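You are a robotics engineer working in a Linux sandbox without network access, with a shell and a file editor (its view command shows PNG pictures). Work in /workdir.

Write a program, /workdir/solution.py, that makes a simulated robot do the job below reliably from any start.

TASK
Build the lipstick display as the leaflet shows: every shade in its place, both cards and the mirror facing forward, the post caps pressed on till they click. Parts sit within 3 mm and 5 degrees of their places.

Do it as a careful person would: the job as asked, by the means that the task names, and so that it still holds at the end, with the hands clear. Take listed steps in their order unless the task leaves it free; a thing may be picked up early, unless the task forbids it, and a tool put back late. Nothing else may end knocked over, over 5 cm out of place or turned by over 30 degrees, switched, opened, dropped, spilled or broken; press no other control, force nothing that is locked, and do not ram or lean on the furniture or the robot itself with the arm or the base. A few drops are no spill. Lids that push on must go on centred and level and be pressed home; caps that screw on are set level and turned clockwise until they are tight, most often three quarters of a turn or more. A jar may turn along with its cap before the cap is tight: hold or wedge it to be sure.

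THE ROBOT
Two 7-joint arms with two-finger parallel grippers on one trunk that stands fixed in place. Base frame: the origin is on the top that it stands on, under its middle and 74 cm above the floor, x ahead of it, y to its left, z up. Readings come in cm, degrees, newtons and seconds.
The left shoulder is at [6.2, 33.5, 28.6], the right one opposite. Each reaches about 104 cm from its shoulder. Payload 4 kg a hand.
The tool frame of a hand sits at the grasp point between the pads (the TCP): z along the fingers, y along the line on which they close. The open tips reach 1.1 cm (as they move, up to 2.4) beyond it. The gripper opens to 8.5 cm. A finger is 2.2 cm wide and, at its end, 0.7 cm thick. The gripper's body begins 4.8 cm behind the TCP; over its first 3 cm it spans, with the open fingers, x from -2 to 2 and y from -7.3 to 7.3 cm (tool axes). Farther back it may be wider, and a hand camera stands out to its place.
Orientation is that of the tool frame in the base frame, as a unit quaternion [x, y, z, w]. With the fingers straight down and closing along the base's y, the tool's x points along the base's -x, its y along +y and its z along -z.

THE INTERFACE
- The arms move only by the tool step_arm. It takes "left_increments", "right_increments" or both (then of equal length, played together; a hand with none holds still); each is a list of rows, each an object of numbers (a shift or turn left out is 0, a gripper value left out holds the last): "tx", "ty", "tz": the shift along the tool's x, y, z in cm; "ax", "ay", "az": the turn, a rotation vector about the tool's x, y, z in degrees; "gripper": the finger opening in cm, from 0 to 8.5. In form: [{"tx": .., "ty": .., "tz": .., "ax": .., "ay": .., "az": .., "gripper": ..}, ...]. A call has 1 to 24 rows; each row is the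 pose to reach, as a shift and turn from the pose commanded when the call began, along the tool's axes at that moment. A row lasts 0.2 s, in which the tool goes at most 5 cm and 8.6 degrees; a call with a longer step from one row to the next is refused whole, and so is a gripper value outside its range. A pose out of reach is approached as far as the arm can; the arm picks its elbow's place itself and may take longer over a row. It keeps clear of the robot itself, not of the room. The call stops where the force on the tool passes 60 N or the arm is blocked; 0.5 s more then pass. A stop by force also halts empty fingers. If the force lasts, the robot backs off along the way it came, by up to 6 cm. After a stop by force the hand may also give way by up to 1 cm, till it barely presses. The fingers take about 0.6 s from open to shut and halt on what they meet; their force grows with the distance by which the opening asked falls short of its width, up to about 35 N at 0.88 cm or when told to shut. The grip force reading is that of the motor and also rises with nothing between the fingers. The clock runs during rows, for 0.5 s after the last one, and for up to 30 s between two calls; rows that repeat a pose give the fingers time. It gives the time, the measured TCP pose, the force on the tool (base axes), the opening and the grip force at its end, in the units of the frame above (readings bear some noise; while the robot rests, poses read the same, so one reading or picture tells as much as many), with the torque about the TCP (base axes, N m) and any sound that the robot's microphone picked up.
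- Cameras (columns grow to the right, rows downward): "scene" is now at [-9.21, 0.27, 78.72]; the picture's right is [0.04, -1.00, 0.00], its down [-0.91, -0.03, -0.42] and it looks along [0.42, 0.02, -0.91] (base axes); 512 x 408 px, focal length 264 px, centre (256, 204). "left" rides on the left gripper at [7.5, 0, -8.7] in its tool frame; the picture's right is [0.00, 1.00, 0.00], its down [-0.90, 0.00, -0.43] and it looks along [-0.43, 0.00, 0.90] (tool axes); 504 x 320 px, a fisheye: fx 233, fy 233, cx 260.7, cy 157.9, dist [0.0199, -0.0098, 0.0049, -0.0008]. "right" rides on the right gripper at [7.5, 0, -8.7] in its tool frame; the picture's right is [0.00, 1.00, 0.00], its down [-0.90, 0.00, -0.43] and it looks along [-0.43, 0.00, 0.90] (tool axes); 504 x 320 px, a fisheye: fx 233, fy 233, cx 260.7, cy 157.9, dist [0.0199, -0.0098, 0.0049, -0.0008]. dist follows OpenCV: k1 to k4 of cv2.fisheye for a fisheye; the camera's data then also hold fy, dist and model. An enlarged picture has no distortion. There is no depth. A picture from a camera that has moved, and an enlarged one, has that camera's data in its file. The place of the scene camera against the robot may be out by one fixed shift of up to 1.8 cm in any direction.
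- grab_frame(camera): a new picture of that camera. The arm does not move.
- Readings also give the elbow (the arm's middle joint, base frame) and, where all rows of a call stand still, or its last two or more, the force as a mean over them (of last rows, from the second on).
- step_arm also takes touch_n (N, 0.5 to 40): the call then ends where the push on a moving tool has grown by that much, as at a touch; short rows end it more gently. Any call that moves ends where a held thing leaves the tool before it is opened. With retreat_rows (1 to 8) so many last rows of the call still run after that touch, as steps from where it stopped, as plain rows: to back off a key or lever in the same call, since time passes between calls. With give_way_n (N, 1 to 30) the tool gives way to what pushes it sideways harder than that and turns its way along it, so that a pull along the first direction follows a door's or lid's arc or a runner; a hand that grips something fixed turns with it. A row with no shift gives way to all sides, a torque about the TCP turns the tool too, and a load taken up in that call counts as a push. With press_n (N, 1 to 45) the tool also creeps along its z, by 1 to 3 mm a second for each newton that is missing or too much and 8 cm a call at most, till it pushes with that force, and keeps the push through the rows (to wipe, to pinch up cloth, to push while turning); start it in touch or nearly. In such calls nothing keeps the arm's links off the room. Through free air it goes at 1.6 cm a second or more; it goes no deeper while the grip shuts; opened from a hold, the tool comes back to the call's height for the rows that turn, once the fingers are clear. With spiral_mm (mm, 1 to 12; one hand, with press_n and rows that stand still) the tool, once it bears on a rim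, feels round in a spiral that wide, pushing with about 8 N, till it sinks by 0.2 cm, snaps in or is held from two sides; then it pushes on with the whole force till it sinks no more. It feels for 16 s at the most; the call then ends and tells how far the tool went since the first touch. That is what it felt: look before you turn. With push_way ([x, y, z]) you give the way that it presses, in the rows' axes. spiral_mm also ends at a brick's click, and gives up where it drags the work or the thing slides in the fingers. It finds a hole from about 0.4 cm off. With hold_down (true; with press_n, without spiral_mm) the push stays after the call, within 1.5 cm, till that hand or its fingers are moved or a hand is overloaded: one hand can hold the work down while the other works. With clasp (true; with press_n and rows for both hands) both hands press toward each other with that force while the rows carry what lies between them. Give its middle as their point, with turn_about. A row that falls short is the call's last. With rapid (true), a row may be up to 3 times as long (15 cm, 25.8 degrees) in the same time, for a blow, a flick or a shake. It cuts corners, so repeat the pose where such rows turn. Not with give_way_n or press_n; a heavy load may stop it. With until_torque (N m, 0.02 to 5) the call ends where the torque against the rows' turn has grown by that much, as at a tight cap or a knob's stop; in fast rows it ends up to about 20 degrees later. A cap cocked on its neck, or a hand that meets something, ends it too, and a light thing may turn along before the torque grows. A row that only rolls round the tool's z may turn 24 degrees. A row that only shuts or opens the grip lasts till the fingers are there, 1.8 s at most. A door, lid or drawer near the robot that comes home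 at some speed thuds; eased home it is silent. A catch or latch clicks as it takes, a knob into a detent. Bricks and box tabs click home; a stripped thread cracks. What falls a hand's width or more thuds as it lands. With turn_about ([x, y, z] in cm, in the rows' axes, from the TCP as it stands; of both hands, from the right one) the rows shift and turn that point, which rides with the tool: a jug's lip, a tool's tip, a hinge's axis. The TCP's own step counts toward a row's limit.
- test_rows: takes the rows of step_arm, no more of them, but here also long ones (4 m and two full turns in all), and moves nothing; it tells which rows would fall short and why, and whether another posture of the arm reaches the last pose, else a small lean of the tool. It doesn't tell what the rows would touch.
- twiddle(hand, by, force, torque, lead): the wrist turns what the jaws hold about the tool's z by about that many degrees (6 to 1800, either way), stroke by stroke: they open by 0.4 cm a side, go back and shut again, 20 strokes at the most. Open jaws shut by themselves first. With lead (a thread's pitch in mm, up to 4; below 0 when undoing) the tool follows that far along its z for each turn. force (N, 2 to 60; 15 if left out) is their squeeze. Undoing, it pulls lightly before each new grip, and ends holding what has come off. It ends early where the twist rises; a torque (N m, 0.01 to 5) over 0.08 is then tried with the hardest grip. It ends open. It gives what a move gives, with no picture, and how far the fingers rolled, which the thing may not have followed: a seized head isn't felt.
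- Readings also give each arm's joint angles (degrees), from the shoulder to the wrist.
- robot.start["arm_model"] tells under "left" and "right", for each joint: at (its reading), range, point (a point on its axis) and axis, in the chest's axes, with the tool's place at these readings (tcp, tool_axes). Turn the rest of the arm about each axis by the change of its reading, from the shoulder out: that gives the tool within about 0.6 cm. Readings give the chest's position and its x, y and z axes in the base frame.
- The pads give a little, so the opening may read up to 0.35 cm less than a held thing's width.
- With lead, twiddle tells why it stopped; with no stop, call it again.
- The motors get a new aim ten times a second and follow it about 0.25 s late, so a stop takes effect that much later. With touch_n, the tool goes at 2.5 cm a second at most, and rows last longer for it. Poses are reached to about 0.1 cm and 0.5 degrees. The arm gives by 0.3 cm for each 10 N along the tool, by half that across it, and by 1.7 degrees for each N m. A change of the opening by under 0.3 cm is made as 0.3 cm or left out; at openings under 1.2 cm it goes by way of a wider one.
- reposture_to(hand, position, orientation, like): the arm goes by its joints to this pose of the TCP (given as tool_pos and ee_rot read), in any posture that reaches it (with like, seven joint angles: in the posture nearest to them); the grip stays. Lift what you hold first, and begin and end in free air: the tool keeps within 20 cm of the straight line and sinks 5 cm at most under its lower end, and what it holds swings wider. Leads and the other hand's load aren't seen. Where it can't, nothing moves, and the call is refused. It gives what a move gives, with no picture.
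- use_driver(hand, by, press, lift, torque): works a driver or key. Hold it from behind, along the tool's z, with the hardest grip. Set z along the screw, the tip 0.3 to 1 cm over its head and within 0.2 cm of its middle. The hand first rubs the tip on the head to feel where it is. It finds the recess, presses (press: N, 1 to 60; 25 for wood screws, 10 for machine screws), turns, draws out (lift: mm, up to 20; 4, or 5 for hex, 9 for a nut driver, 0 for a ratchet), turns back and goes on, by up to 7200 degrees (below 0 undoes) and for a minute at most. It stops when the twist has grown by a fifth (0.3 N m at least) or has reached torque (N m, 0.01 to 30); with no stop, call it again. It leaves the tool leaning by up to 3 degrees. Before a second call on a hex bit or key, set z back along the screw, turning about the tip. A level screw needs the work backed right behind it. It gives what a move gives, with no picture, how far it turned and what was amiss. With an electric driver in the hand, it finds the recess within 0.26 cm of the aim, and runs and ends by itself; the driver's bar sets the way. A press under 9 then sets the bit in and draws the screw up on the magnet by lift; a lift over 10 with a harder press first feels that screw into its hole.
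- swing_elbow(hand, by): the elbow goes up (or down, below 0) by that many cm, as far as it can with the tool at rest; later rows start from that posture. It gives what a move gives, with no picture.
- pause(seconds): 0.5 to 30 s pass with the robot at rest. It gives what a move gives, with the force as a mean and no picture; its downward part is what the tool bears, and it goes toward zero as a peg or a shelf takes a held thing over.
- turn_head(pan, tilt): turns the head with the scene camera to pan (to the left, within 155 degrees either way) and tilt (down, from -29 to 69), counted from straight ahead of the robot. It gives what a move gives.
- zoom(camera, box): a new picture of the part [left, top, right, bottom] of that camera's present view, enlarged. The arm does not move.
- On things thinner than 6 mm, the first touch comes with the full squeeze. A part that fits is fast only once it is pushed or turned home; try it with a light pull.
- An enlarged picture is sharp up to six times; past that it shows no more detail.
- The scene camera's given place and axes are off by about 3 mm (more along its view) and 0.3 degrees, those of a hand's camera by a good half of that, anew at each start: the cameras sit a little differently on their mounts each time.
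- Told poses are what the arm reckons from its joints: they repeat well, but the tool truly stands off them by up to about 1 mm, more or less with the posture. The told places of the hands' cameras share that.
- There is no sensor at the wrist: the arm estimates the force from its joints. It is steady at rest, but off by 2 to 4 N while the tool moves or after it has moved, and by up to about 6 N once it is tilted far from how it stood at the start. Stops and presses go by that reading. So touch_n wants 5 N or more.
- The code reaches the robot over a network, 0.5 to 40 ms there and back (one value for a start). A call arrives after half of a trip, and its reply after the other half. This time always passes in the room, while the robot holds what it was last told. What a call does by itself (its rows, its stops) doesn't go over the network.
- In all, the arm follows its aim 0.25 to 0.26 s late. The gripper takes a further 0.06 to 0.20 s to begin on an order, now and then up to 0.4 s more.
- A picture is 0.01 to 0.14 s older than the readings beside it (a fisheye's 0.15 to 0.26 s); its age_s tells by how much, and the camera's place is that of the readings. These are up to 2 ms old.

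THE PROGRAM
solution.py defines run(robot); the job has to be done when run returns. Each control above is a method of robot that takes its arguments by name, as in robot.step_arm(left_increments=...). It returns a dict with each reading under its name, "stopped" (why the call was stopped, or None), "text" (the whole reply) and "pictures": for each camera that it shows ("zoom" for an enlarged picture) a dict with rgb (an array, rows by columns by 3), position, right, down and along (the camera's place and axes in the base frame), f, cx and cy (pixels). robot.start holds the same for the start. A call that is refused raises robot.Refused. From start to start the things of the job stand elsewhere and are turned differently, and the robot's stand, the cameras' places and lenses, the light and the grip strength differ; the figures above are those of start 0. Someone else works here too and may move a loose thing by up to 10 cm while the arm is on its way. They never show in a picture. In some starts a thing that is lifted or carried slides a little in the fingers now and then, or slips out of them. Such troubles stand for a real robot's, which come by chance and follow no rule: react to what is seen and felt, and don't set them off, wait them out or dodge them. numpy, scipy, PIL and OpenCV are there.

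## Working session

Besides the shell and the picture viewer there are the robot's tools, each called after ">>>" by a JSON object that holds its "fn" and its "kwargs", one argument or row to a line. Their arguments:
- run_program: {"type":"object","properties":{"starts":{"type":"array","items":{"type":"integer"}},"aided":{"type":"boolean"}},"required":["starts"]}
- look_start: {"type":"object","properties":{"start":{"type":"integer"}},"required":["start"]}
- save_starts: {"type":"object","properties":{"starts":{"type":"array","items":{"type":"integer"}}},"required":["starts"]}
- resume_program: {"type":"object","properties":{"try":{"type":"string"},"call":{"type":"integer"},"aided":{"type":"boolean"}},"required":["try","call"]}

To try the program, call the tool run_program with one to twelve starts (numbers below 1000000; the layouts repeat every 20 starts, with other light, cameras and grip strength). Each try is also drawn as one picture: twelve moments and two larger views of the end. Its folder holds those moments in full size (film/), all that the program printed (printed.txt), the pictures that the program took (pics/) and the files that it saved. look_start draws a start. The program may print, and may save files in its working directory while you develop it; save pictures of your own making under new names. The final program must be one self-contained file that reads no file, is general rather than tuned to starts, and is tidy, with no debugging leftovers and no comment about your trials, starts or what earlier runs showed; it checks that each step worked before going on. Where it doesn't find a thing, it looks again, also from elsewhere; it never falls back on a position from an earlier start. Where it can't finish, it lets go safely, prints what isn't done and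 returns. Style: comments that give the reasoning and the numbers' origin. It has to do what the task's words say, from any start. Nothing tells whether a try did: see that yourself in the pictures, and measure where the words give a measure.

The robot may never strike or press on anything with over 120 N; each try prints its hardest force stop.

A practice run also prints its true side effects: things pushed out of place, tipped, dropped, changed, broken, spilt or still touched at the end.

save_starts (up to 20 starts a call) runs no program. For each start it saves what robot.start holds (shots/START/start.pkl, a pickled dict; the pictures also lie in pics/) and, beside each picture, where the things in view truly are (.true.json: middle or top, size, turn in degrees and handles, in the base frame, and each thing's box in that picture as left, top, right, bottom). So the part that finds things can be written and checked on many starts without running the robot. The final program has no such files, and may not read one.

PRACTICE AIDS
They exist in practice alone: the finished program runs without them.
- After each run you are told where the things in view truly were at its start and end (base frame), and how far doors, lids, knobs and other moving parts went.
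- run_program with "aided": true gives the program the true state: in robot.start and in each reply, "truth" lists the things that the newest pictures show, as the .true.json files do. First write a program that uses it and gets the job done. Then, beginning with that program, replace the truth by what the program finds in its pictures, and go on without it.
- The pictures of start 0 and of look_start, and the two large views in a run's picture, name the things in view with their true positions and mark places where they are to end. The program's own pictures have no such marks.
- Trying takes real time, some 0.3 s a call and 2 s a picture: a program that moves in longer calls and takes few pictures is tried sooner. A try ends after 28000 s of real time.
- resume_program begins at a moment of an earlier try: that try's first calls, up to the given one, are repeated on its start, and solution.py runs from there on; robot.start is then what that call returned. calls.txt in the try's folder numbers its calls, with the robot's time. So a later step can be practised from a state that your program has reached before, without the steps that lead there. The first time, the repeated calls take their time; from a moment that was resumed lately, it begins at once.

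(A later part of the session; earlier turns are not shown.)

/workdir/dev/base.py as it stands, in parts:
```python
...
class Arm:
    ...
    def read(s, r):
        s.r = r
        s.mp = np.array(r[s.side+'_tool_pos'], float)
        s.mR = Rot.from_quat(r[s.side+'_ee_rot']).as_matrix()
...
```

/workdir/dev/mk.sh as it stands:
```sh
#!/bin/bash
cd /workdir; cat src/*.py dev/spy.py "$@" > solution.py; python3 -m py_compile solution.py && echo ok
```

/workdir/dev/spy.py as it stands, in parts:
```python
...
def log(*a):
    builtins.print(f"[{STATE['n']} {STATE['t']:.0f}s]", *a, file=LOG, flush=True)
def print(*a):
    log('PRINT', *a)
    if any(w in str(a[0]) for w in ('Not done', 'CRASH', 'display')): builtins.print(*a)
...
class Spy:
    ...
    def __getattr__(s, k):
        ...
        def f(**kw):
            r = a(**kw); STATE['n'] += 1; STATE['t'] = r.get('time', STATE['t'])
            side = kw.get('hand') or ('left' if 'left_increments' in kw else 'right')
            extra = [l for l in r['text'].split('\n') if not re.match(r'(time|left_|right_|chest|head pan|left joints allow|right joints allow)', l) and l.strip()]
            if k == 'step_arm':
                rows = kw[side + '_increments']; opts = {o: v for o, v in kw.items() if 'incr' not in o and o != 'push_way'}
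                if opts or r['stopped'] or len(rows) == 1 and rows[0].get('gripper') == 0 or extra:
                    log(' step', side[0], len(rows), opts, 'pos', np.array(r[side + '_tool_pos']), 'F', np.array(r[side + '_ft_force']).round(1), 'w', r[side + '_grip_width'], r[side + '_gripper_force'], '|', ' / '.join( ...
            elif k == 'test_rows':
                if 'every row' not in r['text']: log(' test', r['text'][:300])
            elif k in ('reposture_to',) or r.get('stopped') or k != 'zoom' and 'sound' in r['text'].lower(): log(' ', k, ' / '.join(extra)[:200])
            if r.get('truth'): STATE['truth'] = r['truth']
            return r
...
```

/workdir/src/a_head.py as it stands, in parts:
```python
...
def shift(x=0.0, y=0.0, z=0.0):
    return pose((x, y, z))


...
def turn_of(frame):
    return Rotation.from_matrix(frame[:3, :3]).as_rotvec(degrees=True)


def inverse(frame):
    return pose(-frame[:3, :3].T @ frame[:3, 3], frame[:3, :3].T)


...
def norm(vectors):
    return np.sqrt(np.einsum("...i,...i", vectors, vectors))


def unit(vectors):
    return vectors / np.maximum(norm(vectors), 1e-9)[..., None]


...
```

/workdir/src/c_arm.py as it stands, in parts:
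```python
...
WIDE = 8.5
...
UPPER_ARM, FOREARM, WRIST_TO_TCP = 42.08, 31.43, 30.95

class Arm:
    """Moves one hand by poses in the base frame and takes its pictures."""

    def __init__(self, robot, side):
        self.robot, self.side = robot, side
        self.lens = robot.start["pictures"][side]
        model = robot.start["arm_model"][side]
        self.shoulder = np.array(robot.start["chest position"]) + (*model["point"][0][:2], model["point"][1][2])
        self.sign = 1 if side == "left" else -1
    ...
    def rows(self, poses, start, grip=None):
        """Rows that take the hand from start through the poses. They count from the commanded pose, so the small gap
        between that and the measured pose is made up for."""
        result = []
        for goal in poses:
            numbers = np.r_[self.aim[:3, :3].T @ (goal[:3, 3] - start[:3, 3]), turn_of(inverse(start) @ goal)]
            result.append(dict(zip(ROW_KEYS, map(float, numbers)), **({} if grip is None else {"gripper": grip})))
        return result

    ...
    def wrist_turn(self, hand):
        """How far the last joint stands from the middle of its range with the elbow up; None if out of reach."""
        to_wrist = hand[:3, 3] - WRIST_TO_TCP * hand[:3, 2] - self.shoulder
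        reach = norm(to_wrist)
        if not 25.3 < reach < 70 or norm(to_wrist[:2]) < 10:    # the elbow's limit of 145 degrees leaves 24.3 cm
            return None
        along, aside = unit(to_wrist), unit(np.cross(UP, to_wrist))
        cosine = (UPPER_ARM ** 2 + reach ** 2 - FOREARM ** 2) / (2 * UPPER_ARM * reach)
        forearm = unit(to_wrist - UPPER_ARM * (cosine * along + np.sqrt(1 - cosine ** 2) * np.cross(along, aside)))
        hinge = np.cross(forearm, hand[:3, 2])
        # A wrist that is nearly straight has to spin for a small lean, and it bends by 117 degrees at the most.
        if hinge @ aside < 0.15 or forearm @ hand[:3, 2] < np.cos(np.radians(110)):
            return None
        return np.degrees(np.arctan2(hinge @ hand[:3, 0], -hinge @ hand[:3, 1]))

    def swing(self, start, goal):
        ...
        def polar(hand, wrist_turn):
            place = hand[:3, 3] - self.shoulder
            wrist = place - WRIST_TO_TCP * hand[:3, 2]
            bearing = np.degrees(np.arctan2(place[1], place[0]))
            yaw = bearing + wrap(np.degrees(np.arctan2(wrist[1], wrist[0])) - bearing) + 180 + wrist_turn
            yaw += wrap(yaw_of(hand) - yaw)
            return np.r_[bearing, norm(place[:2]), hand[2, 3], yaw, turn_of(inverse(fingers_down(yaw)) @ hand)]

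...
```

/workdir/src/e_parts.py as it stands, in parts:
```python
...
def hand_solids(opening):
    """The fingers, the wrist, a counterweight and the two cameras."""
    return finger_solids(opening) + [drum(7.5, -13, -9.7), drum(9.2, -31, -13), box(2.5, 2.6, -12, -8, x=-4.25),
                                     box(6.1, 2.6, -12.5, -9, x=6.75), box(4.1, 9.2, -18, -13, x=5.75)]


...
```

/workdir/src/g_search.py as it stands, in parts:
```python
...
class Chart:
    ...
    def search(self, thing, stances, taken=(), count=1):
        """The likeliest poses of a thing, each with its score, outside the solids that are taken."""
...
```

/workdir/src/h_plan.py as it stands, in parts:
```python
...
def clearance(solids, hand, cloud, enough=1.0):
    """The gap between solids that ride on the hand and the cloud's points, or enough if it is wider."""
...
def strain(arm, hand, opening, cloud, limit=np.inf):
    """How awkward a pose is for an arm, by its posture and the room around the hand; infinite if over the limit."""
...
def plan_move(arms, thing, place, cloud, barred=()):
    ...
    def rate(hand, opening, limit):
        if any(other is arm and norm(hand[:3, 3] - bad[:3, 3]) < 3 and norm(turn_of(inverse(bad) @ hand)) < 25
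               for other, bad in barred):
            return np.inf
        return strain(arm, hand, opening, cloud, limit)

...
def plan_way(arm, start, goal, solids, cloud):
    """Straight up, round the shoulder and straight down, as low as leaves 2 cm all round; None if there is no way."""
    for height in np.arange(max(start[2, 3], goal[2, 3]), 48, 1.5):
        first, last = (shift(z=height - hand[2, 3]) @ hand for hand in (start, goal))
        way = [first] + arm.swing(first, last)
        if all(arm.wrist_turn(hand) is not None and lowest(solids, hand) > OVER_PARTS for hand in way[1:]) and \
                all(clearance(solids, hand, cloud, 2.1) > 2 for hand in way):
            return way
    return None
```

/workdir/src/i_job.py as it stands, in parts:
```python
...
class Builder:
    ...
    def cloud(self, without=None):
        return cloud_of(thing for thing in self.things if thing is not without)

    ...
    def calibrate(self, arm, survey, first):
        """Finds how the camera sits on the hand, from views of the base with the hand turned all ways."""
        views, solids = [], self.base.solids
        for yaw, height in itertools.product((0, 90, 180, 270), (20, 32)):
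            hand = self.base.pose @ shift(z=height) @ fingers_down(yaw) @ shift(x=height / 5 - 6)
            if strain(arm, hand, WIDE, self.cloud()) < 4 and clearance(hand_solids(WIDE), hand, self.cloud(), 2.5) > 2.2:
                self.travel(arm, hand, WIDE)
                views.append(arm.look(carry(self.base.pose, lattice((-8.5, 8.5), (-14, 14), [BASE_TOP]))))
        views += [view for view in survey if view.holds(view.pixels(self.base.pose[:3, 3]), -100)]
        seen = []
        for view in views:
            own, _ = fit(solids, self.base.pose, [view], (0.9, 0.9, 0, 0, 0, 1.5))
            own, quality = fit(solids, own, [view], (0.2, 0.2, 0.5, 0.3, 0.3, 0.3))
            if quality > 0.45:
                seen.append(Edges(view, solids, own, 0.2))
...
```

>>> {"fn": "run_program", "kwargs": {
  "starts": [0,1,2,3,5,6],
  "aided": true
}}

```text
start 0: the program ran to its end; ended at 332 s after 310 calls; force stops 0; side effects: none; picture: runs/013_start0/film.png
truly, at the start (base frame, cm): grooved post middle [42.0, 40.0, 8.9], turned -90.0 degrees; grooved post middle [42.0, 34.0, 8.9], turned -90.0 degrees; header card middle [46.3, 31.5, 4.0], turned -90.0 degrees; shade strip middle [37.7, 31.5, 2.4], turned -90.0 degrees; round mirror middle [42.0, 24.5, 6.6], turned -90.0 degrees; gloss riser middle [26.3, 33.0, 2.2], turned -62.0 degrees; wand pot middle [20.1, 47.5, 3.4], turned -1.0 degrees; red tester lipstick middle [8.1, -17.9, 3.6], turned -90.0 degrees; orange tester lipstick middle [23.0, -48.4, 3.6], turned -11.0 degrees; pink tester lipstick middle [7.7, -13.1, 3.6], turned 119.0 degrees; purple tester lipstick middle [27.7, -35.3, 3.6], turned 53.0 degrees; beige tester lipstick middle [20.1, -11.9, 3.6], turned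 -122.0 degrees; brown tester lipstick middle [22.9, -41.2, 3.6], turned -136.0 degrees; pink tester gloss middle [36.9, -38.8, 3.9], turned -94.0 degrees; orange tester gloss middle [41.7, -37.3, 3.9], turned -79.0 degrees; red tester gloss middle [36.6, -23.8, 3.9], turned -63.0 degrees
truly, at the end (base frame, cm): grooved post middle [39.2, 10.5, 9.2], turned -90.0 degrees; grooved post middle [39.2, -12.5, 9.2], turned 90.0 degrees; header card middle [46.3, 31.5, 4.0], turned -90.0 degrees; shade strip middle [37.7, 31.5, 2.4], turned -90.0 degrees; round mirror middle [42.0, 24.5, 6.6], turned -90.0 degrees; gloss riser middle [26.3, 33.0, 2.2], turned -62.0 degrees; wand pot middle [20.1, 47.5, 3.4], turned -1.0 degrees; red tester lipstick middle [8.1, -17.9, 3.6], turned -90.0 degrees; orange tester lipstick middle [23.0, -48.4, 3.6], turned -11.0 degrees; pink tester lipstick middle [7.7, -13.1, 3.6], turned 119.0 degrees; purple tester lipstick middle [27.7, -35.3, 3.6], turned 53.0 degrees; beige tester lipstick middle [20.1, -11.9, 3.6], turned -122.0 degrees; brown tester lipstick middle [22.9, -41.2, 3.6], turned -136.0 degrees; pink tester gloss middle [36.9, -38.8, 3.9], turned -94.0 degrees; orange tester gloss middle [41.7, -37.3, 3.9], turned -79.0 degrees; red tester gloss middle [36.6, -23.8, 3.9], turned -63.0 degrees
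Not done: no arm can bring the header card to its place

start 1: the program ran to its end; ended at 346 s after 311 calls; force stops 0; side effects: none; picture: runs/013_start1/film.png
truly, at the start (base frame, cm): grooved post middle [42.0, 30.0, 8.9], turned -90.0 degrees; grooved post middle [42.0, 24.0, 8.9], turned -90.0 degrees; header card middle [46.3, 21.5, 4.0], turned -90.0 degrees; shade strip middle [37.7, 21.5, 2.4], turned -90.0 degrees; round mirror middle [42.0, 14.5, 6.6], turned -90.0 degrees; gloss riser middle [55.8, 22.2, 2.2], turned 84.0 degrees; wand pot middle [26.1, 37.3, 3.4], turned 42.0 degrees; red tester lipstick middle [33.7, -49.2, 3.6], turned -38.0 degrees; orange tester lipstick middle [24.6, -31.0, 3.6], turned -23.0 degrees; pink tester lipstick middle [17.6, -28.1, 3.6], turned -87.0 degrees; purple tester lipstick middle [18.8, -20.1, 3.6], turned -133.0 degrees; beige tester lipstick middle [38.2, -58.0, 3.6], turned 172.0 degrees; brown tester lipstick middle [14.0, -10.9, 3.6], turned 2.0 degrees; pink tester gloss middle [38.9, -44.5, 3.9], turned -117.0 degrees; orange tester gloss middle [27.8, -47.4, 3.9], turned -89.0 degrees; red tester gloss middle [41.5, -36.5, 3.9], turned -107.0 degrees
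truly, at the end (base frame, cm): grooved post middle [39.2, 0.5, 9.2], turned -90.0 degrees; grooved post middle [39.2, -22.5, 9.2], turned 90.0 degrees; header card middle [46.3, 21.5, 4.0], turned -90.0 degrees; shade strip middle [37.7, 21.5, 2.4], turned -90.0 degrees; round mirror middle [42.0, 14.5, 6.6], turned -90.0 degrees; gloss riser middle [55.8, 22.2, 2.2], turned 84.0 degrees; wand pot middle [26.1, 37.3, 3.4], turned 42.0 degrees; red tester lipstick middle [33.7, -49.2, 3.6], turned -38.0 degrees; orange tester lipstick middle [24.6, -31.0, 3.6], turned -23.0 degrees; pink tester lipstick middle [17.6, -28.1, 3.6], turned -87.0 degrees; purple tester lipstick middle [18.8, -20.1, 3.6], turned -133.0 degrees; beige tester lipstick middle [38.2, -58.0, 3.6], turned 172.0 degrees; brown tester lipstick middle [14.0, -10.9, 3.6], turned 2.0 degrees; pink tester gloss middle [38.9, -44.5, 3.9], turned -117.0 degrees; orange tester gloss middle [27.8, -47.4, 3.9], turned -89.0 degrees; red tester gloss middle [41.5, -36.5, 3.9], turned -107.0 degrees
Not done: the left arm finds no free way

start 2: the program ran to its end; ended at 545 s after 459 calls; force stops 0; side effects: none; picture: runs/013_start2/film.png
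truly, at the start (base frame, cm): grooved post middle [37.0, 35.0, 8.9], turned -90.0 degrees; grooved post middle [37.0, 29.0, 8.9], turned -90.0 degrees; header card middle [41.3, 26.5, 4.0], turned -90.0 degrees; shade strip middle [32.7, 26.5, 2.4], turned -90.0 degrees; round mirror middle [37.0, 19.5, 6.6], turned -90.0 degrees; gloss riser middle [25.9, 20.4, 2.2], turned -90.0 degrees; wand pot middle [14.2, -13.3, 3.4], turned -45.0 degrees; red tester lipstick middle [3.7, -12.1, 3.6], turned -13.0 degrees; orange tester lipstick middle [42.9, -2.8, 3.6], turned -5.0 degrees; pink tester lipstick middle [39.8, -60.1, 3.6], turned -128.0 degrees; purple tester lipstick middle [25.1, -30.9, 3.6], turned -168.0 degrees; beige tester lipstick middle [30.8, -51.2, 3.6], turned -6.0 degrees; brown tester lipstick middle [16.1, -31.9, 3.6], turned 88.0 degrees; pink tester gloss middle [26.3, -46.6, 3.9], turned -85.0 degrees; orange tester gloss middle [39.6, -38.5, 3.9], turned -110.0 degrees; red tester gloss middle [32.1, -30.1, 3.9], turned -79.0 degrees
truly, at the end (base frame, cm): grooved post middle [34.2, 5.5, 9.2], turned -90.0 degrees; grooved post middle [34.2, -17.5, 9.2], turned 90.0 degrees; header card middle [34.3, -6.1, 13.1], turned -90.0 degrees; shade strip middle [32.7, 26.5, 2.4], turned -90.0 degrees; round mirror middle [37.0, 19.5, 6.6], turned -90.0 degrees; gloss riser middle [25.9, 20.4, 2.2], turned -90.0 degrees; wand pot middle [14.2, -13.3, 3.4], turned -45.0 degrees; red tester lipstick middle [3.7, -12.1, 3.6], turned -13.0 degrees; orange tester lipstick middle [42.9, -2.8, 3.6], turned -5.0 degrees; pink tester lipstick middle [39.8, -60.1, 3.6], turned -128.0 degrees; purple tester lipstick middle [25.1, -30.9, 3.6], turned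 -168.0 degrees; beige tester lipstick middle [30.8, -51.2, 3.6], turned -6.0 degrees; brown tester lipstick middle [16.1, -31.9, 3.6], turned 88.0 degrees; pink tester gloss middle [26.3, -46.6, 3.9], turned -85.0 degrees; orange tester gloss middle [39.6, -38.5, 3.9], turned -110.0 degrees; red tester gloss middle [32.1, -30.1, 3.9], turned -79.0 degrees
Not done: the left arm falls short

start 3: the program ran to its end; ended at 322 s after 293 calls; force stops 0; side effects: none; picture: runs/013_start3/film.png
truly, at the start (base frame, cm): grooved post middle [42.0, 40.0, 8.9], turned -90.0 degrees; grooved post middle [42.0, 34.0, 8.9], turned -90.0 degrees; header card middle [46.3, 31.5, 4.0], turned -90.0 degrees; shade strip middle [37.7, 31.5, 2.4], turned -90.0 degrees; round mirror middle [42.0, 24.5, 6.6], turned -90.0 degrees; gloss riser middle [27.8, 35.4, 2.2], turned 88.0 degrees; wand pot middle [17.9, 32.0, 3.4], turned 167.0 degrees; red tester lipstick middle [50.6, 12.6, 3.6], turned -42.0 degrees; orange tester lipstick middle [28.0, -26.6, 3.6], turned 126.0 degrees; pink tester lipstick middle [18.0, -23.4, 3.6], turned 10.0 degrees; purple tester lipstick middle [26.7, -21.9, 3.6], turned 179.0 degrees; beige tester lipstick middle [37.6, -46.3, 3.6], turned 0.0 degrees; brown tester lipstick middle [20.1, -7.7, 3.6], turned 84.0 degrees; pink tester gloss middle [32.0, -31.7, 3.9], turned -93.0 degrees; orange tester gloss middle [34.3, -36.7, 3.9], turned -68.0 degrees; red tester gloss middle [38.7, -20.8, 3.9], turned -86.0 degrees
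truly, at the end (base frame, cm): grooved post middle [39.2, 10.5, 9.2], turned -90.0 degrees; grooved post middle [42.0, 34.0, 8.9], turned -90.0 degrees; header card middle [46.3, 31.5, 4.0], turned -90.0 degrees; shade strip middle [37.7, 31.5, 2.4], turned -90.0 degrees; round mirror middle [42.0, 24.5, 6.6], turned -90.0 degrees; gloss riser middle [27.8, 35.4, 2.2], turned 88.0 degrees; wand pot middle [17.9, 32.0, 3.4], turned 167.0 degrees; red tester lipstick middle [50.6, 12.6, 3.6], turned -42.0 degrees; orange tester lipstick middle [28.0, -26.6, 3.6], turned 126.0 degrees; pink tester lipstick middle [18.0, -23.4, 3.6], turned 10.0 degrees; purple tester lipstick middle [26.7, -21.9, 3.6], turned 179.0 degrees; beige tester lipstick middle [37.6, -46.3, 3.6], turned 0.0 degrees; brown tester lipstick middle [20.1, -7.7, 3.6], turned 84.0 degrees; pink tester gloss middle [32.0, -31.7, 3.9], turned -93.0 degrees; orange tester gloss middle [34.3, -36.7, 3.9], turned -68.0 degrees; red tester gloss middle [38.7, -20.8, 3.9], turned -86.0 degrees
Not done: no arm can bring the post to its place

start 5: the program ran to its end; ended at 108 s after 124 calls; force stops 0; side effects: none; picture: runs/013_start5/film.png
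truly, at the start (base frame, cm): grooved post middle [42.0, 60.0, 8.9], turned -90.0 degrees; grooved post middle [42.0, 54.0, 8.9], turned -90.0 degrees; header card middle [46.3, 51.5, 4.0], turned -90.0 degrees; shade strip middle [37.7, 51.5, 2.4], turned -90.0 degrees; round mirror middle [42.0, 44.5, 6.6], turned -90.0 degrees; gloss riser middle [18.3, 67.0, 2.2], turned 136.0 degrees; wand pot middle [27.2, 44.0, 3.4], turned 89.0 degrees; red tester lipstick middle [46.7, 26.9, 3.6], turned 51.0 degrees; orange tester lipstick middle [19.3, 24.0, 3.6], turned -165.0 degrees; pink tester lipstick middle [21.8, -14.1, 3.6], turned 5.0 degrees; purple tester lipstick middle [21.1, -0.1, 3.6], turned 21.0 degrees; beige tester lipstick middle [19.2, -29.3, 3.6], turned 44.0 degrees; brown tester lipstick middle [15.9, 19.0, 3.6], turned 107.0 degrees; pink tester gloss middle [46.2, -4.5, 3.9], turned -71.0 degrees; orange tester gloss middle [28.8, -23.8, 3.9], turned -58.0 degrees; red tester gloss middle [36.4, -8.4, 3.9], turned -107.0 degrees
truly, at the end (base frame, cm): grooved post middle [42.0, 60.0, 8.9], turned -90.0 degrees; grooved post middle [42.0, 54.0, 8.9], turned -90.0 degrees; header card middle [46.3, 51.5, 4.0], turned -90.0 degrees; shade strip middle [37.7, 51.5, 2.4], turned -90.0 degrees; round mirror middle [42.0, 44.5, 6.6], turned -90.0 degrees; gloss riser middle [18.3, 67.0, 2.2], turned 136.0 degrees; wand pot middle [27.2, 44.0, 3.4], turned 89.0 degrees; red tester lipstick middle [46.7, 26.9, 3.6], turned 51.0 degrees; orange tester lipstick middle [19.3, 24.0, 3.6], turned -165.0 degrees; pink tester lipstick middle [21.8, -14.1, 3.6], turned 5.0 degrees; purple tester lipstick middle [21.1, -0.1, 3.6], turned 21.0 degrees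; beige tester lipstick middle [19.2, -29.3, 3.6], turned 44.0 degrees; brown tester lipstick middle [15.9, 19.0, 3.6], turned 107.0 degrees; pink tester gloss middle [46.2, -4.5, 3.9], turned -71.0 degrees; orange tester gloss middle [28.8, -23.8, 3.9], turned -58.0 degrees; red tester gloss middle [36.4, -8.4, 3.9], turned -107.0 degrees
Not done: the right arm finds no free way

start 6: the program ran to its end; ended at 347 s after 322 calls; force stops 0; side effects: none; picture: runs/013_start6/film.png
truly, at the start (base frame, cm): grooved post middle [37.0, 40.0, 8.9], turned -90.0 degrees; grooved post middle [37.0, 34.0, 8.9], turned -90.0 degrees; header card middle [41.3, 31.5, 4.0], turned -90.0 degrees; shade strip middle [32.7, 31.5, 2.4], turned -90.0 degrees; round mirror middle [37.0, 24.5, 6.6], turned -90.0 degrees; gloss riser middle [16.9, 49.0, 2.2], turned -5.0 degrees; wand pot middle [10.1, 6.7, 3.4], turned 119.0 degrees; red tester lipstick middle [40.4, -7.8, 3.6], turned 140.0 degrees; orange tester lipstick middle [14.8, -4.2, 3.6], turned 10.0 degrees; pink tester lipstick middle [16.5, -32.5, 3.6], turned 102.0 degrees; purple tester lipstick middle [30.2, -44.8, 3.6], turned -60.0 degrees; beige tester lipstick middle [22.5, -44.8, 3.6], turned -169.0 degrees; brown tester lipstick middle [14.8, -15.1, 3.6], turned 57.0 degrees; pink tester gloss middle [27.3, -32.3, 3.9], turned -75.0 degrees; orange tester gloss middle [39.6, -36.8, 3.9], turned -104.0 degrees; red tester gloss middle [32.8, -26.1, 3.9], turned -122.0 degrees
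truly, at the end (base frame, cm): grooved post middle [34.2, 10.5, 9.2], turned -90.0 degrees; grooved post middle [34.2, -12.5, 9.2], turned 90.0 degrees; header card middle [41.3, 31.5, 4.0], turned -90.0 degrees; shade strip middle [32.7, 31.5, 2.4], turned -90.0 degrees; round mirror middle [37.0, 24.5, 6.6], turned -90.0 degrees; gloss riser middle [16.9, 49.0, 2.2], turned -5.0 degrees; wand pot middle [10.1, 6.7, 3.4], turned 119.0 degrees; red tester lipstick middle [40.4, -7.8, 3.6], turned 140.0 degrees; orange tester lipstick middle [14.8, -4.2, 3.6], turned 10.0 degrees; pink tester lipstick middle [16.5, -32.5, 3.6], turned 102.0 degrees; purple tester lipstick middle [30.2, -44.8, 3.6], turned -60.0 degrees; beige tester lipstick middle [22.5, -44.8, 3.6], turned -169.0 degrees; brown tester lipstick middle [14.8, -15.1, 3.6], turned 57.0 degrees; pink tester gloss middle [27.3, -32.3, 3.9], turned -75.0 degrees; orange tester gloss middle [39.6, -36.8, 3.9], turned -104.0 degrees; red tester gloss middle [32.8, -26.1, 3.9], turned -122.0 degrees
Not done: no arm can bring the header card to its place
```

```bash
cd /workdir; for n in 0 1 3 5; do echo == $n; tail -7 runs/013_start$n/log.txt | cut -c1-330; done; echo == 2; grep -n "PLAN header" -A60 runs/013_start2/log.txt | cut -c1-250 | tail -45
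```

```text
== 0
[305 328s] PRINT post foot at [-0.    0.02  0.32] rim 3.0
[309 332s]  fit#24 let_go post d [-0.02 -0.04  0.  ] [0.   0.   0.06] q 0.7 TRUE gap [ 0.11 -0.01  0.  ] tilt 0 yaw 90.0
[309 332s] PLAN header card [46.29 31.48  0.5 ] yaw -0.2 tilt 0.0 -> left pick yaw -90 put yaw -90 lean 0 cost 2.3
[310 332s]  test left hand would fall short: row 10, 11 (row 10: joint 6, 7 at its end (1 is at the shoulder); short by 0.5 cm and 27.0 degrees; another posture of the arm reaches the last pose)
[310 332s] PLAN header card [46.29 31.48  0.5 ] yaw -0.2 tilt 0.0 none
[310 332s] PRINT Not done: no arm can bring the header card to its place
[310 332s] cpu 34
== 1
[306 341s] PRINT post foot at [ 0.05 -0.    0.14] rim 3.0
[310 346s]  fit#24 let_go post d [-0.02 -0.06  0.  ] [-0.  -0.   0.4] q 0.72 TRUE gap [ 0.05  0.09 -0.  ] tilt 0 yaw 90.0
[310 346s] PLAN header card [46.26 21.37  0.5 ] yaw -0.0 tilt 0.0 -> left pick yaw -90 put yaw -90 lean 0 cost 2.6
[311 346s]  test left hand would fall short: row 10, 11 (row 10: joint 6, 7 at its end (1 is at the shoulder); short by 0.3 cm and 15.0 degrees; another posture of the arm reaches the last pose)
[311 346s] PLAN header card [46.26 21.37  0.5 ] yaw -0.0 tilt 0.0 -> right pick yaw -90 put yaw -90 lean 10 cost 3.1
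[311 346s] PRINT Not done: the left arm finds no free way
[311 346s] cpu 34
== 3
[284 310s] PLAN post [41.99 34.    0.5 ] yaw -0.1 tilt 0.0 -> left pick yaw -90 put yaw 90 lean 30 cost 4.4
[286 310s]  test left hand would fall short: row 19, 20 (row 19: joint 6, 7 at its end (1 is at the shoulder); short by 2.2 cm and 105.0 degrees; another posture of the arm reaches the last pose)
[286 310s] PLAN post [41.99 34.    0.5 ] yaw -0.1 tilt 0.0 -> right pick yaw 90 put yaw -90 lean 30 cost 4.8
[293 322s] PLAN post [41.99 34.    0.5 ] yaw -0.1 tilt 0.0 -> right pick yaw -90 put yaw 90 lean 30 cost 4.9
[293 322s] PLAN post [41.99 34.    0.5 ] yaw -0.1 tilt 0.0 none
[293 322s] PRINT Not done: no arm can bring the post to its place
[293 322s] cpu 35
== 5
[124 108s] PRINT Not done: the right arm finds no free way
[124 108s] cpu 7
== 2
51-[345 384s]  fit#29 let_go header card d [ 0.05 -0.    0.  ] [ 0.   0.  -0.1] q 0.85 TRUE gap [-0.08  0.02 -0.  ] tilt 0 yaw -90.0
52-[345 384s] PLAN post cap [13.07 17.37  0.  ] yaw -0.0 tilt 0.0 -> right pick yaw -105 put yaw -90 lean 0 cost 3.1
53-[362 413s]  fit#30 take post cap d [-0.02  0.04  0.  ] [0. 0. 0.] q 0.68 
54-[364 416s]  step r 8 {'touch_n': 8} pos [12.96 17.35  2.66] F [-0.4 -0.8  0. ] w 4.46 0.0 | 
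55-[366 418s]  step r 1 {} pos [13.04 17.43  2.67] F [-0.4 -1.9  0.2] w 2.38 35.0 | 
56-[368 419s]  fit#31 in_hand post cap d [-0.04  0.08  0.04] [0.22 0.02 0.  ] q 0.78 
57-[371 422s]  fit#32 in_hand post cap d [-0.12  0.07  0.26] [ 0.05 -0.83  0.  ] q 0.8 
58-[378 430s]  fit#33 in_hand post cap d [ 0.01  0.04 -0.02] [-0.54 -0.69 -0.  ] q 0.88 
59-[380 434s]  step r 9 {'touch_n': 6} pos [34.37  5.47 19.86] F [-1.5 -2.4  0.9] w 2.38 34.5 | 
60-[381 435s]  step r 5 {'touch_n': 6} pos [34.36  5.52 19.6 ] F [ 0.2 -1.5  1.3] w 2.38 34.9 | stopped in row 5 (right hand): the force on the tool changed by as much as was asked; the commanded pose now lies on the row's line, as far along as the t
61-[382 436s] PRINT post cap foot at [0.04 0.07 0.13] rim 0.8
62-[386 440s]  fit#34 let_go post cap d [ 0.06 -0.02  0.  ] [-0. -0.  0.] q 0.77 
63-[387 441s]  step r 1 {} pos [34.31  5.38 23.52] F [ 0.3  0.8 -0.2] w 0.0 27.8 | 
64-[389 445s]  step r 10 {'touch_n': 6} pos [34.38  5.45 21.47] F [-0.4 -0.7  5.1] w 0.0 24.0 | 
65-[390 447s]  step r 8 {'press_n': 10} pos [34.39  5.52 21.42] F [ 0.2 -1.6 10.8] w 0.0 24.6 | 
66-[391 449s]  step r 8 {'press_n': 15} pos [34.43  5.54 21.33] F [-1.2 -1.5 14.8] w 0.0 24.9 | heard: snap
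67-[392 451s] PLAN post cap [47.16 18.32  0.  ] yaw -0.0 tilt 0.0 -> right pick yaw -135 put yaw -91 lean 0 cost 3.1
68-[392 451s] PLAN post cap [47.16 18.32  0.  ] yaw -0.0 tilt 0.0 -> left pick yaw 165 put yaw 89 lean 0 cost 3.1
69-[401 466s]  test left hand would fall short: row 21, 22 (row 21: joint 6, 7 at its end (1 is at the shoulder); short by 1.2 cm and 112.0 degrees; another posture of the arm reaches the last pose)
70-[401 466s] PLAN post cap [47.16 18.32  0.  ] yaw -0.0 tilt 0.0 -> right pick yaw -165 put yaw -91 lean 0 cost 3.1
71-[407 471s] PLAN post cap [47.16 18.32  0.  ] yaw -0.0 tilt 0.0 -> right pick yaw -90 put yaw -91 lean 0 cost 3.2
72-[407 471s] PLAN post cap [47.16 18.32  0.  ] yaw -0.0 tilt 0.0 -> right pick yaw 165 put yaw -91 lean 0 cost 3.2
73-[407 471s] PLAN post cap [47.16 18.32  0.  ] yaw -0.0 tilt 0.0 -> right pick yaw -60 put yaw -91 lean 0 cost 3.3
74-[407 471s] PLAN post cap [47.16 18.32  0.  ] yaw -0.0 tilt 0.0 -> right pick yaw 135 put yaw -91 lean 0 cost 3.3
75-[407 471s] PLAN post cap [47.16 18.32  0.  ] yaw -0.0 tilt 0.0 -> right pick yaw 90 put yaw -91 lean 0 cost 3.6
76-[407 471s] PLAN post cap [47.16 18.32  0.  ] yaw -0.0 tilt 0.0 -> left pick yaw 165 put yaw -91 lean 0 cost 3.7
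77-[423 490s]  fit#35 take post cap d [0.01 0.02 0.  ] [0. 0. 0.] q 0.63 
78-[425 493s]  step l 8 {'touch_n': 8} pos [47.03 18.36  2.41] F [-1.5 -1.   1.8] w 4.39 0.0 | 
79-[427 495s]  step l 1 {} pos [46.99 18.41  2.6 ] F [ 1.1 -2.4  1.9] w 2.38 34.6 | 
80-[429 496s]  fit#36 in_hand post cap d [-0.12 -0.01  0.19] [ 0.53 -0.72  0.  ] q 0.79 
81-[432 499s]  fit#37 in_hand post cap d [-0.09 -0.02  0.14] [ 0.29 -0.71  0.  ] q 0.82 
82-[439 508s]  fit#38 in_hand post cap d [-0.09 -0.04  0.14] [-0.04 -0.69  0.  ] q 0.77 
83-[441 511s]  step l 9 {'touch_n': 6} pos [ 34.19 -17.57  19.83] F [-0.8 -1.   0.5] w 2.38 35.5 | 
84-[442 512s]  step l 5 {'touch_n': 6} pos [ 34.2  -17.55  19.56] F [-0.4  0.   1.9] w 2.38 35.3 | stopped in row 4 (left hand): the force on the tool changed by as much as was asked; the commanded pose now lies on the row's line, as far along as the
85-[443 514s] PRINT post cap foot at [-0.06  0.    0.14] rim 0.8
86-[447 518s]  fit#39 let_go post cap d [ 0.04 -0.06  0.  ] [0. 0. 0.] q 0.77 
87-[448 520s]  step l 1 {} pos [ 34.18 -17.54  23.39] F [-0.1  0.7  1.1] w 0.0 28.3 | 
88-[450 523s]  step l 10 {'touch_n': 6} pos [ 34.23 -17.64  21.5 ] F [ 0.1 -0.1  9.9] w 0.0 25.0 | 
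89-[451 525s]  step l 8 {'press_n': 10} pos [ 34.22 -17.64  21.5 ] F [ 0.1 -0.1  9.8] w 0.0 24.8 | 
90-[452 527s]  step l 8 {'press_n': 15} pos [ 34.27 -17.68  21.51] F [-0.9 -1.8 15.3] w 0.0 24.5 | 
91-[453 529s]  step l 8 {'press_n': 20} pos [ 34.3 -17.7  21.5] F [-0.6 -0.4 19.6] w 0.0 24.7 | 
92-[454 531s]  step l 8 {'press_n': 25} pos [ 34.33 -17.76  21.39] F [-1.5  0.7 25.3] w 0.0 24.4 | heard: snap
93-[455 533s] PLAN gloss riser [26.03 20.39  0.  ] yaw 0.2 tilt 0.0 -> right pick yaw -90 put yaw -90 lean 0 cost 4.8
94-[459 545s] PRINT Not done: the left arm falls short
95-[459 545s] cpu 38
```

```bash
cd /workdir && python3 - <<'E'
p='src/h_plan.py'; s=open(p).read()
s=s.replace('''        if any(other is arm and norm(hand[:3, 3] - bad[:3, 3]) < 3 and norm(turn_of(inverse(bad) @ hand)) < 25
               for other, bad in barred):
''','''        if any(other is arm and norm(wrist_of(hand) - wrist_of(bad)) < 3 for other, bad in barred):
''')
s=s.replace('''    for height in np.arange(max(start[2, 3], goal[2, 3]), 48, 1.5):
        first, last = (shift(z=height - hand[2, 3]) @ hand for hand in (start, goal))
''','''    for height in np.arange(min(start[2, 3], goal[2, 3]), 48, 1.5):
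        first, last = (shift(z=max(height - hand[2, 3], 0)) @ hand for hand in (start, goal))
''')
open(p,'w').write(s)
p='src/c_arm.py'; s=open(p).read()
s=s.replace('''class Arm:''','''def wrist_of(hand):
    return hand[:3, 3] - WRIST_TO_TCP * hand[:3, 2]


class Arm:''')
s=s.replace("to_wrist = hand[:3, 3] - WRIST_TO_TCP * hand[:3, 2] - self.shoulder","to_wrist = wrist_of(hand) - self.shoulder")
s=s.replace('''            place = hand[:3, 3] - self.shoulder
            wrist = place - WRIST_TO_TCP * hand[:3, 2]
''','''            place, wrist = hand[:3, 3] - self.shoulder, wrist_of(hand) - self.shoulder
''')
s=s.replace('''        result = []
        for goal in poses:
            numbers = np.r_[self.aim[:3, :3].T @ (goal[:3, 3] - start[:3, 3]), turn_of(inverse(start) @ goal)]
''','''        result, turned = [], np.zeros(3)
        for goal in poses:
            short = turn_of(inverse(start) @ goal)      # past half a turn, the long way round is the one that is meant
            turned = min((short + laps * 360 * unit(short) for laps in (0, -1, 1)), key=lambda way: norm(way - turned))
            numbers = np.r_[self.aim[:3, :3].T @ (goal[:3, 3] - start[:3, 3]), turned]
''')
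open(p,'w').write(s)
p='src/i_job.py'; s=open(p).read()
s=s.replace('''            if strain(arm, hand, WIDE, self.cloud()) < 4 and clearance(hand_solids(WIDE), hand, self.cloud(), 2.5) > 2.2:
''','''            if strain(arm, hand, WIDE, self.cloud()) < 4 and clearance(hand_solids(WIDE), hand, self.cloud(), 2.5) > 2.2 \\
                    and plan_way(arm, arm.pose, hand, hand_solids(WIDE), self.cloud()):
''')
open(p,'w').write(s)
p='dev/spy.py'; s=open(p).read()
s=s.replace(""".replace('the force on the tool changed by as much as was asked; the commanded pose is now the measured one', 'TOUCH')[:300]""",""".replace('the force on the tool changed by as much as was asked', 'TOUCH').split('; the commanded pose')[0][:300], 'HEARD' * ('heard' in r['text'])""")
open(p,'w').write(s)
E
dev/mk.sh
cat > dev/sum.py <<'E'
# compact summary of logs: python sum.py 014
import sys,glob,re
for f in sorted(glob.glob(f'/workdir/runs/{sys.argv[1]}*/log.txt'),key=lambda f:int(f.split('start')[-1].split('/')[0])):
    print('==',f.split('/')[-2]); L=open(f).read().split('\n')
    for l in L:
        show=any(w in l for w in (' test ','spiral','CRASH','none','cpu','NOTE')) or ('heard' in l and 'snap' not in l) or ('stopped' in l and 'TOUCH' not in l)
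        if 'PRINT' in l:
            m=re.search(r'foot at \[(.*?)\]',l)
            show=not m or max(abs(float(x)) for x in m.group(1).split())>.3
        m=re.search(r'TRUE gap \[(.*?)\] tilt (\S+)',l)
        if m and (max(abs(float(x)) for x in m.group(1).split())>.3 or float(m.group(2))>1): show=True
        m=re.search(r' q ([\d.]+)',l)
        if m and float(m.group(1))<.45: show=True
        if show: print(l[:int(sys.argv[2]) if len(sys.argv)>2 else 190])
E
```

```text
ok
```

>>> {"fn": "run_program", "kwargs": {
  "starts": [0,1,2,3,5,6],
  "aided": true
}}

```text
start 0: the program ran to its end; ended at 420 s after 391 calls; force stops 0; side effects: none; picture: runs/014_start0/film.png
truly, at the start (base frame, cm): grooved post middle [42.0, 40.0, 8.9], turned -90.0 degrees; grooved post middle [42.0, 34.0, 8.9], turned -90.0 degrees; header card middle [46.3, 31.5, 4.0], turned -90.0 degrees; shade strip middle [37.7, 31.5, 2.4], turned -90.0 degrees; round mirror middle [42.0, 24.5, 6.6], turned -90.0 degrees; gloss riser middle [26.3, 33.0, 2.2], turned -62.0 degrees; wand pot middle [20.1, 47.5, 3.4], turned -1.0 degrees; red tester lipstick middle [8.1, -17.9, 3.6], turned -90.0 degrees; orange tester lipstick middle [23.0, -48.4, 3.6], turned -11.0 degrees; pink tester lipstick middle [7.7, -13.1, 3.6], turned 119.0 degrees; purple tester lipstick middle [27.7, -35.3, 3.6], turned 53.0 degrees; beige tester lipstick middle [20.1, -11.9, 3.6], turned -122.0 degrees; brown tester lipstick middle [22.9, -41.2, 3.6], turned -136.0 degrees; pink tester gloss middle [36.9, -38.8, 3.9], turned -94.0 degrees; orange tester gloss middle [41.7, -37.3, 3.9], turned -79.0 degrees; red tester gloss middle [36.6, -23.8, 3.9], turned -63.0 degrees
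truly, at the end (base frame, cm): grooved post middle [39.2, 10.5, 9.2], turned -90.0 degrees; grooved post middle [39.2, -12.5, 9.2], turned 90.0 degrees; header card middle [39.2, -1.0, 13.1], turned -90.0 degrees; shade strip middle [37.7, 31.5, 2.4], turned -90.0 degrees; round mirror middle [42.0, 24.5, 6.6], turned -90.0 degrees; gloss riser middle [26.3, 33.0, 2.2], turned -62.0 degrees; wand pot middle [20.1, 47.5, 3.4], turned -1.0 degrees; red tester lipstick middle [8.1, -17.9, 3.6], turned -90.0 degrees; orange tester lipstick middle [23.0, -48.4, 3.6], turned -11.0 degrees; pink tester lipstick middle [7.7, -13.1, 3.6], turned 119.0 degrees; purple tester lipstick middle [27.7, -35.3, 3.6], turned 53.0 degrees; beige tester lipstick middle [20.1, -11.9, 3.6], turned -122.0 degrees; brown tester lipstick middle [22.9, -41.2, 3.6], turned -136.0 degrees; pink tester gloss middle [36.9, -38.8, 3.9], turned -94.0 degrees; orange tester gloss middle [41.7, -37.3, 3.9], turned -79.0 degrees; red tester gloss middle [36.6, -23.8, 3.9], turned -63.0 degrees
Not done: the left arm falls short

start 1: the program ran to its end; ended at 442 s after 408 calls; force stops 0; side effects: lb cap1 is still touched; picture: runs/014_start1/film.png
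truly, at the start (base frame, cm): grooved post middle [42.0, 30.0, 8.9], turned -90.0 degrees; grooved post middle [42.0, 24.0, 8.9], turned -90.0 degrees; header card middle [46.3, 21.5, 4.0], turned -90.0 degrees; shade strip middle [37.7, 21.5, 2.4], turned -90.0 degrees; round mirror middle [42.0, 14.5, 6.6], turned -90.0 degrees; gloss riser middle [55.8, 22.2, 2.2], turned 84.0 degrees; wand pot middle [26.1, 37.3, 3.4], turned 42.0 degrees; red tester lipstick middle [33.7, -49.2, 3.6], turned -38.0 degrees; orange tester lipstick middle [24.6, -31.0, 3.6], turned -23.0 degrees; pink tester lipstick middle [17.6, -28.1, 3.6], turned -87.0 degrees; purple tester lipstick middle [18.8, -20.1, 3.6], turned -133.0 degrees; beige tester lipstick middle [38.2, -58.0, 3.6], turned 172.0 degrees; brown tester lipstick middle [14.0, -10.9, 3.6], turned 2.0 degrees; pink tester gloss middle [38.9, -44.5, 3.9], turned -117.0 degrees; orange tester gloss middle [27.8, -47.4, 3.9], turned -89.0 degrees; red tester gloss middle [41.5, -36.5, 3.9], turned -107.0 degrees
truly, at the end (base frame, cm): grooved post middle [39.2, 0.5, 9.2], turned -90.0 degrees; grooved post middle [39.2, -22.5, 9.2], turned 90.0 degrees; header card middle [39.2, -11.0, 13.1], turned -90.0 degrees; shade strip middle [37.7, 21.5, 2.4], turned -90.0 degrees; round mirror middle [42.0, 14.5, 6.6], turned -90.0 degrees; gloss riser middle [55.8, 22.2, 2.2], turned 84.0 degrees; wand pot middle [26.1, 37.3, 3.4], turned 42.0 degrees; red tester lipstick middle [33.7, -49.2, 3.6], turned -38.0 degrees; orange tester lipstick middle [24.6, -31.0, 3.6], turned -23.0 degrees; pink tester lipstick middle [17.6, -28.1, 3.6], turned -87.0 degrees; purple tester lipstick middle [18.8, -20.1, 3.6], turned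 -133.0 degrees; beige tester lipstick middle [38.2, -58.0, 3.6], turned 172.0 degrees; brown tester lipstick middle [14.0, -10.9, 3.6], turned 2.0 degrees; pink tester gloss middle [38.9, -44.5, 3.9], turned -117.0 degrees; orange tester gloss middle [27.8, -47.4, 3.9], turned -89.0 degrees; red tester gloss middle [41.5, -36.5, 3.9], turned -107.0 degrees
Not done: the left arm falls short

start 2: the program ran to its end; ended at 467 s after 417 calls; force stops 0; side effects: none; picture: runs/014_start2/film.png
truly, at the start (base frame, cm): grooved post middle [37.0, 35.0, 8.9], turned -90.0 degrees; grooved post middle [37.0, 29.0, 8.9], turned -90.0 degrees; header card middle [41.3, 26.5, 4.0], turned -90.0 degrees; shade strip middle [32.7, 26.5, 2.4], turned -90.0 degrees; round mirror middle [37.0, 19.5, 6.6], turned -90.0 degrees; gloss riser middle [25.9, 20.4, 2.2], turned -90.0 degrees; wand pot middle [14.2, -13.3, 3.4], turned -45.0 degrees; red tester lipstick middle [3.7, -12.1, 3.6], turned -13.0 degrees; orange tester lipstick middle [42.9, -2.8, 3.6], turned -5.0 degrees; pink tester lipstick middle [39.8, -60.1, 3.6], turned -128.0 degrees; purple tester lipstick middle [25.1, -30.9, 3.6], turned -168.0 degrees; beige tester lipstick middle [30.8, -51.2, 3.6], turned -6.0 degrees; brown tester lipstick middle [16.1, -31.9, 3.6], turned 88.0 degrees; pink tester gloss middle [26.3, -46.6, 3.9], turned -85.0 degrees; orange tester gloss middle [39.6, -38.5, 3.9], turned -110.0 degrees; red tester gloss middle [32.1, -30.1, 3.9], turned -79.0 degrees
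truly, at the end (base frame, cm): grooved post middle [34.2, 5.5, 9.2], turned -90.0 degrees; grooved post middle [34.2, -17.5, 9.2], turned 90.0 degrees; header card middle [34.3, -6.0, 13.1], turned -90.0 degrees; shade strip middle [32.7, 26.5, 2.4], turned -90.0 degrees; round mirror middle [37.0, 19.5, 6.6], turned -90.0 degrees; gloss riser middle [25.9, 20.4, 2.2], turned -90.0 degrees; wand pot middle [14.2, -13.3, 3.4], turned -45.0 degrees; red tester lipstick middle [3.7, -12.1, 3.6], turned -13.0 degrees; orange tester lipstick middle [42.9, -2.8, 3.6], turned -5.0 degrees; pink tester lipstick middle [39.8, -60.1, 3.6], turned -128.0 degrees; purple tester lipstick middle [25.1, -30.9, 3.6], turned -168.0 degrees; beige tester lipstick middle [30.8, -51.2, 3.6], turned -6.0 degrees; brown tester lipstick middle [16.1, -31.9, 3.6], turned 88.0 degrees; pink tester gloss middle [26.3, -46.6, 3.9], turned -85.0 degrees; orange tester gloss middle [39.6, -38.5, 3.9], turned -110.0 degrees; red tester gloss middle [32.1, -30.1, 3.9], turned -79.0 degrees
Not done: the post cap is not in the hand

start 3: the program ran to its end; ended at 494 s after 430 calls; force stops 0; side effects: none; picture: runs/014_start3/film.png
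truly, at the start (base frame, cm): grooved post middle [42.0, 40.0, 8.9], turned -90.0 degrees; grooved post middle [42.0, 34.0, 8.9], turned -90.0 degrees; header card middle [46.3, 31.5, 4.0], turned -90.0 degrees; shade strip middle [37.7, 31.5, 2.4], turned -90.0 degrees; round mirror middle [42.0, 24.5, 6.6], turned -90.0 degrees; gloss riser middle [27.8, 35.4, 2.2], turned 88.0 degrees; wand pot middle [17.9, 32.0, 3.4], turned 167.0 degrees; red tester lipstick middle [50.6, 12.6, 3.6], turned -42.0 degrees; orange tester lipstick middle [28.0, -26.6, 3.6], turned 126.0 degrees; pink tester lipstick middle [18.0, -23.4, 3.6], turned 10.0 degrees; purple tester lipstick middle [26.7, -21.9, 3.6], turned 179.0 degrees; beige tester lipstick middle [37.6, -46.3, 3.6], turned 0.0 degrees; brown tester lipstick middle [20.1, -7.7, 3.6], turned 84.0 degrees; pink tester gloss middle [32.0, -31.7, 3.9], turned -93.0 degrees; orange tester gloss middle [34.3, -36.7, 3.9], turned -68.0 degrees; red tester gloss middle [38.7, -20.8, 3.9], turned -86.0 degrees
truly, at the end (base frame, cm): grooved post middle [39.2, 10.5, 9.2], turned -90.0 degrees; grooved post middle [39.2, -12.5, 9.2], turned 90.0 degrees; header card middle [39.2, -1.0, 13.1], turned -90.0 degrees; shade strip middle [37.7, 31.5, 2.4], turned -90.0 degrees; round mirror middle [42.0, 24.5, 6.6], turned -90.0 degrees; gloss riser middle [27.8, 35.4, 2.2], turned 88.0 degrees; wand pot middle [17.9, 32.0, 3.4], turned 167.0 degrees; red tester lipstick middle [50.6, 12.6, 3.6], turned -42.0 degrees; orange tester lipstick middle [28.0, -26.6, 3.6], turned 126.0 degrees; pink tester lipstick middle [18.0, -23.4, 3.6], turned 10.0 degrees; purple tester lipstick middle [26.7, -21.9, 3.6], turned 179.0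 degrees; beige tester lipstick middle [37.6, -46.3, 3.6], turned 0.0 degrees; brown tester lipstick middle [20.1, -7.7, 3.6], turned 84.0 degrees; pink tester gloss middle [32.0, -31.7, 3.9], turned -93.0 degrees; orange tester gloss middle [34.3, -36.7, 3.9], turned -68.0 degrees; red tester gloss middle [38.7, -20.8, 3.9], turned -86.0 degrees
Not done: the left arm falls short

start 5: the program did not end by itself; ended at 216 s after 215 calls; force stops 0; side effects: none; picture: runs/014_start5/film.png
truly, at the start (base frame, cm): grooved post middle [42.0, 60.0, 8.9], turned -90.0 degrees; grooved post middle [42.0, 54.0, 8.9], turned -90.0 degrees; header card middle [46.3, 51.5, 4.0], turned -90.0 degrees; shade strip middle [37.7, 51.5, 2.4], turned -90.0 degrees; round mirror middle [42.0, 44.5, 6.6], turned -90.0 degrees; gloss riser middle [18.3, 67.0, 2.2], turned 136.0 degrees; wand pot middle [27.2, 44.0, 3.4], turned 89.0 degrees; red tester lipstick middle [46.7, 26.9, 3.6], turned 51.0 degrees; orange tester lipstick middle [19.3, 24.0, 3.6], turned -165.0 degrees; pink tester lipstick middle [21.8, -14.1, 3.6], turned 5.0 degrees; purple tester lipstick middle [21.1, -0.1, 3.6], turned 21.0 degrees; beige tester lipstick middle [19.2, -29.3, 3.6], turned 44.0 degrees; brown tester lipstick middle [15.9, 19.0, 3.6], turned 107.0 degrees; pink tester gloss middle [46.2, -4.5, 3.9], turned -71.0 degrees; orange tester gloss middle [28.8, -23.8, 3.9], turned -58.0 degrees; red tester gloss middle [36.4, -8.4, 3.9], turned -107.0 degrees
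truly, at the end (base frame, cm): grooved post middle [42.0, 60.0, 8.9], turned -90.0 degrees; grooved post middle [42.0, 54.0, 8.9], turned -90.0 degrees; header card middle [46.3, 51.5, 4.0], turned -90.0 degrees; shade strip middle [37.7, 51.5, 2.4], turned -90.0 degrees; round mirror middle [42.0, 44.5, 6.6], turned -90.0 degrees; gloss riser middle [18.3, 67.0, 2.2], turned 136.0 degrees; wand pot middle [27.2, 44.0, 3.4], turned 89.0 degrees; red tester lipstick middle [46.7, 26.9, 3.6], turned 51.0 degrees; orange tester lipstick middle [19.3, 24.0, 3.6], turned -165.0 degrees; pink tester lipstick middle [21.8, -14.1, 3.6], turned 5.0 degrees; purple tester lipstick middle [21.1, -0.1, 3.6], turned 21.0 degrees; beige tester lipstick middle [19.2, -29.3, 3.6], turned 44.0 degrees; brown tester lipstick middle [15.9, 19.0, 3.6], turned 107.0 degrees; pink tester gloss middle [46.2, -4.5, 3.9], turned -71.0 degrees; orange tester gloss middle [28.8, -23.8, 3.9], turned -58.0 degrees; red tester gloss middle [36.4, -8.4, 3.9], turned -107.0 degrees

start 6: the program ran to its end; ended at 472 s after 433 calls; force stops 0; side effects: none; picture: runs/014_start6/film.png
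truly, at the start (base frame, cm): grooved post middle [37.0, 40.0, 8.9], turned -90.0 degrees; grooved post middle [37.0, 34.0, 8.9], turned -90.0 degrees; header card middle [41.3, 31.5, 4.0], turned -90.0 degrees; shade strip middle [32.7, 31.5, 2.4], turned -90.0 degrees; round mirror middle [37.0, 24.5, 6.6], turned -90.0 degrees; gloss riser middle [16.9, 49.0, 2.2], turned -5.0 degrees; wand pot middle [10.1, 6.7, 3.4], turned 119.0 degrees; red tester lipstick middle [40.4, -7.8, 3.6], turned 140.0 degrees; orange tester lipstick middle [14.8, -4.2, 3.6], turned 10.0 degrees; pink tester lipstick middle [16.5, -32.5, 3.6], turned 102.0 degrees; purple tester lipstick middle [30.2, -44.8, 3.6], turned -60.0 degrees; beige tester lipstick middle [22.5, -44.8, 3.6], turned -169.0 degrees; brown tester lipstick middle [14.8, -15.1, 3.6], turned 57.0 degrees; pink tester gloss middle [27.3, -32.3, 3.9], turned -75.0 degrees; orange tester gloss middle [39.6, -36.8, 3.9], turned -104.0 degrees; red tester gloss middle [32.8, -26.1, 3.9], turned -122.0 degrees
truly, at the end (base frame, cm): grooved post middle [34.2, 10.5, 9.2], turned -90.0 degrees; grooved post middle [34.2, -12.5, 9.2], turned 90.0 degrees; header card middle [34.2, -1.0, 13.1], turned -90.0 degrees; shade strip middle [32.7, 31.5, 2.4], turned -90.0 degrees; round mirror middle [37.0, 24.5, 6.6], turned -90.0 degrees; gloss riser middle [16.9, 49.0, 2.2], turned -5.0 degrees; wand pot middle [10.1, 6.7, 3.4], turned 119.0 degrees; red tester lipstick middle [40.4, -7.8, 3.6], turned 140.0 degrees; orange tester lipstick middle [14.8, -4.2, 3.6], turned 10.0 degrees; pink tester lipstick middle [16.5, -32.5, 3.6], turned 102.0 degrees; purple tester lipstick middle [30.2, -44.8, 3.6], turned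 -60.0 degrees; beige tester lipstick middle [22.5, -44.8, 3.6], turned -169.0 degrees; brown tester lipstick middle [14.8, -15.1, 3.6], turned 57.0 degrees; pink tester gloss middle [27.3, -32.3, 3.9], turned -75.0 degrees; orange tester gloss middle [39.6, -36.8, 3.9], turned -104.0 degrees; red tester gloss middle [32.8, -26.1, 3.9], turned -122.0 degrees
Not done: no arm can bring the gloss riser to its place
```

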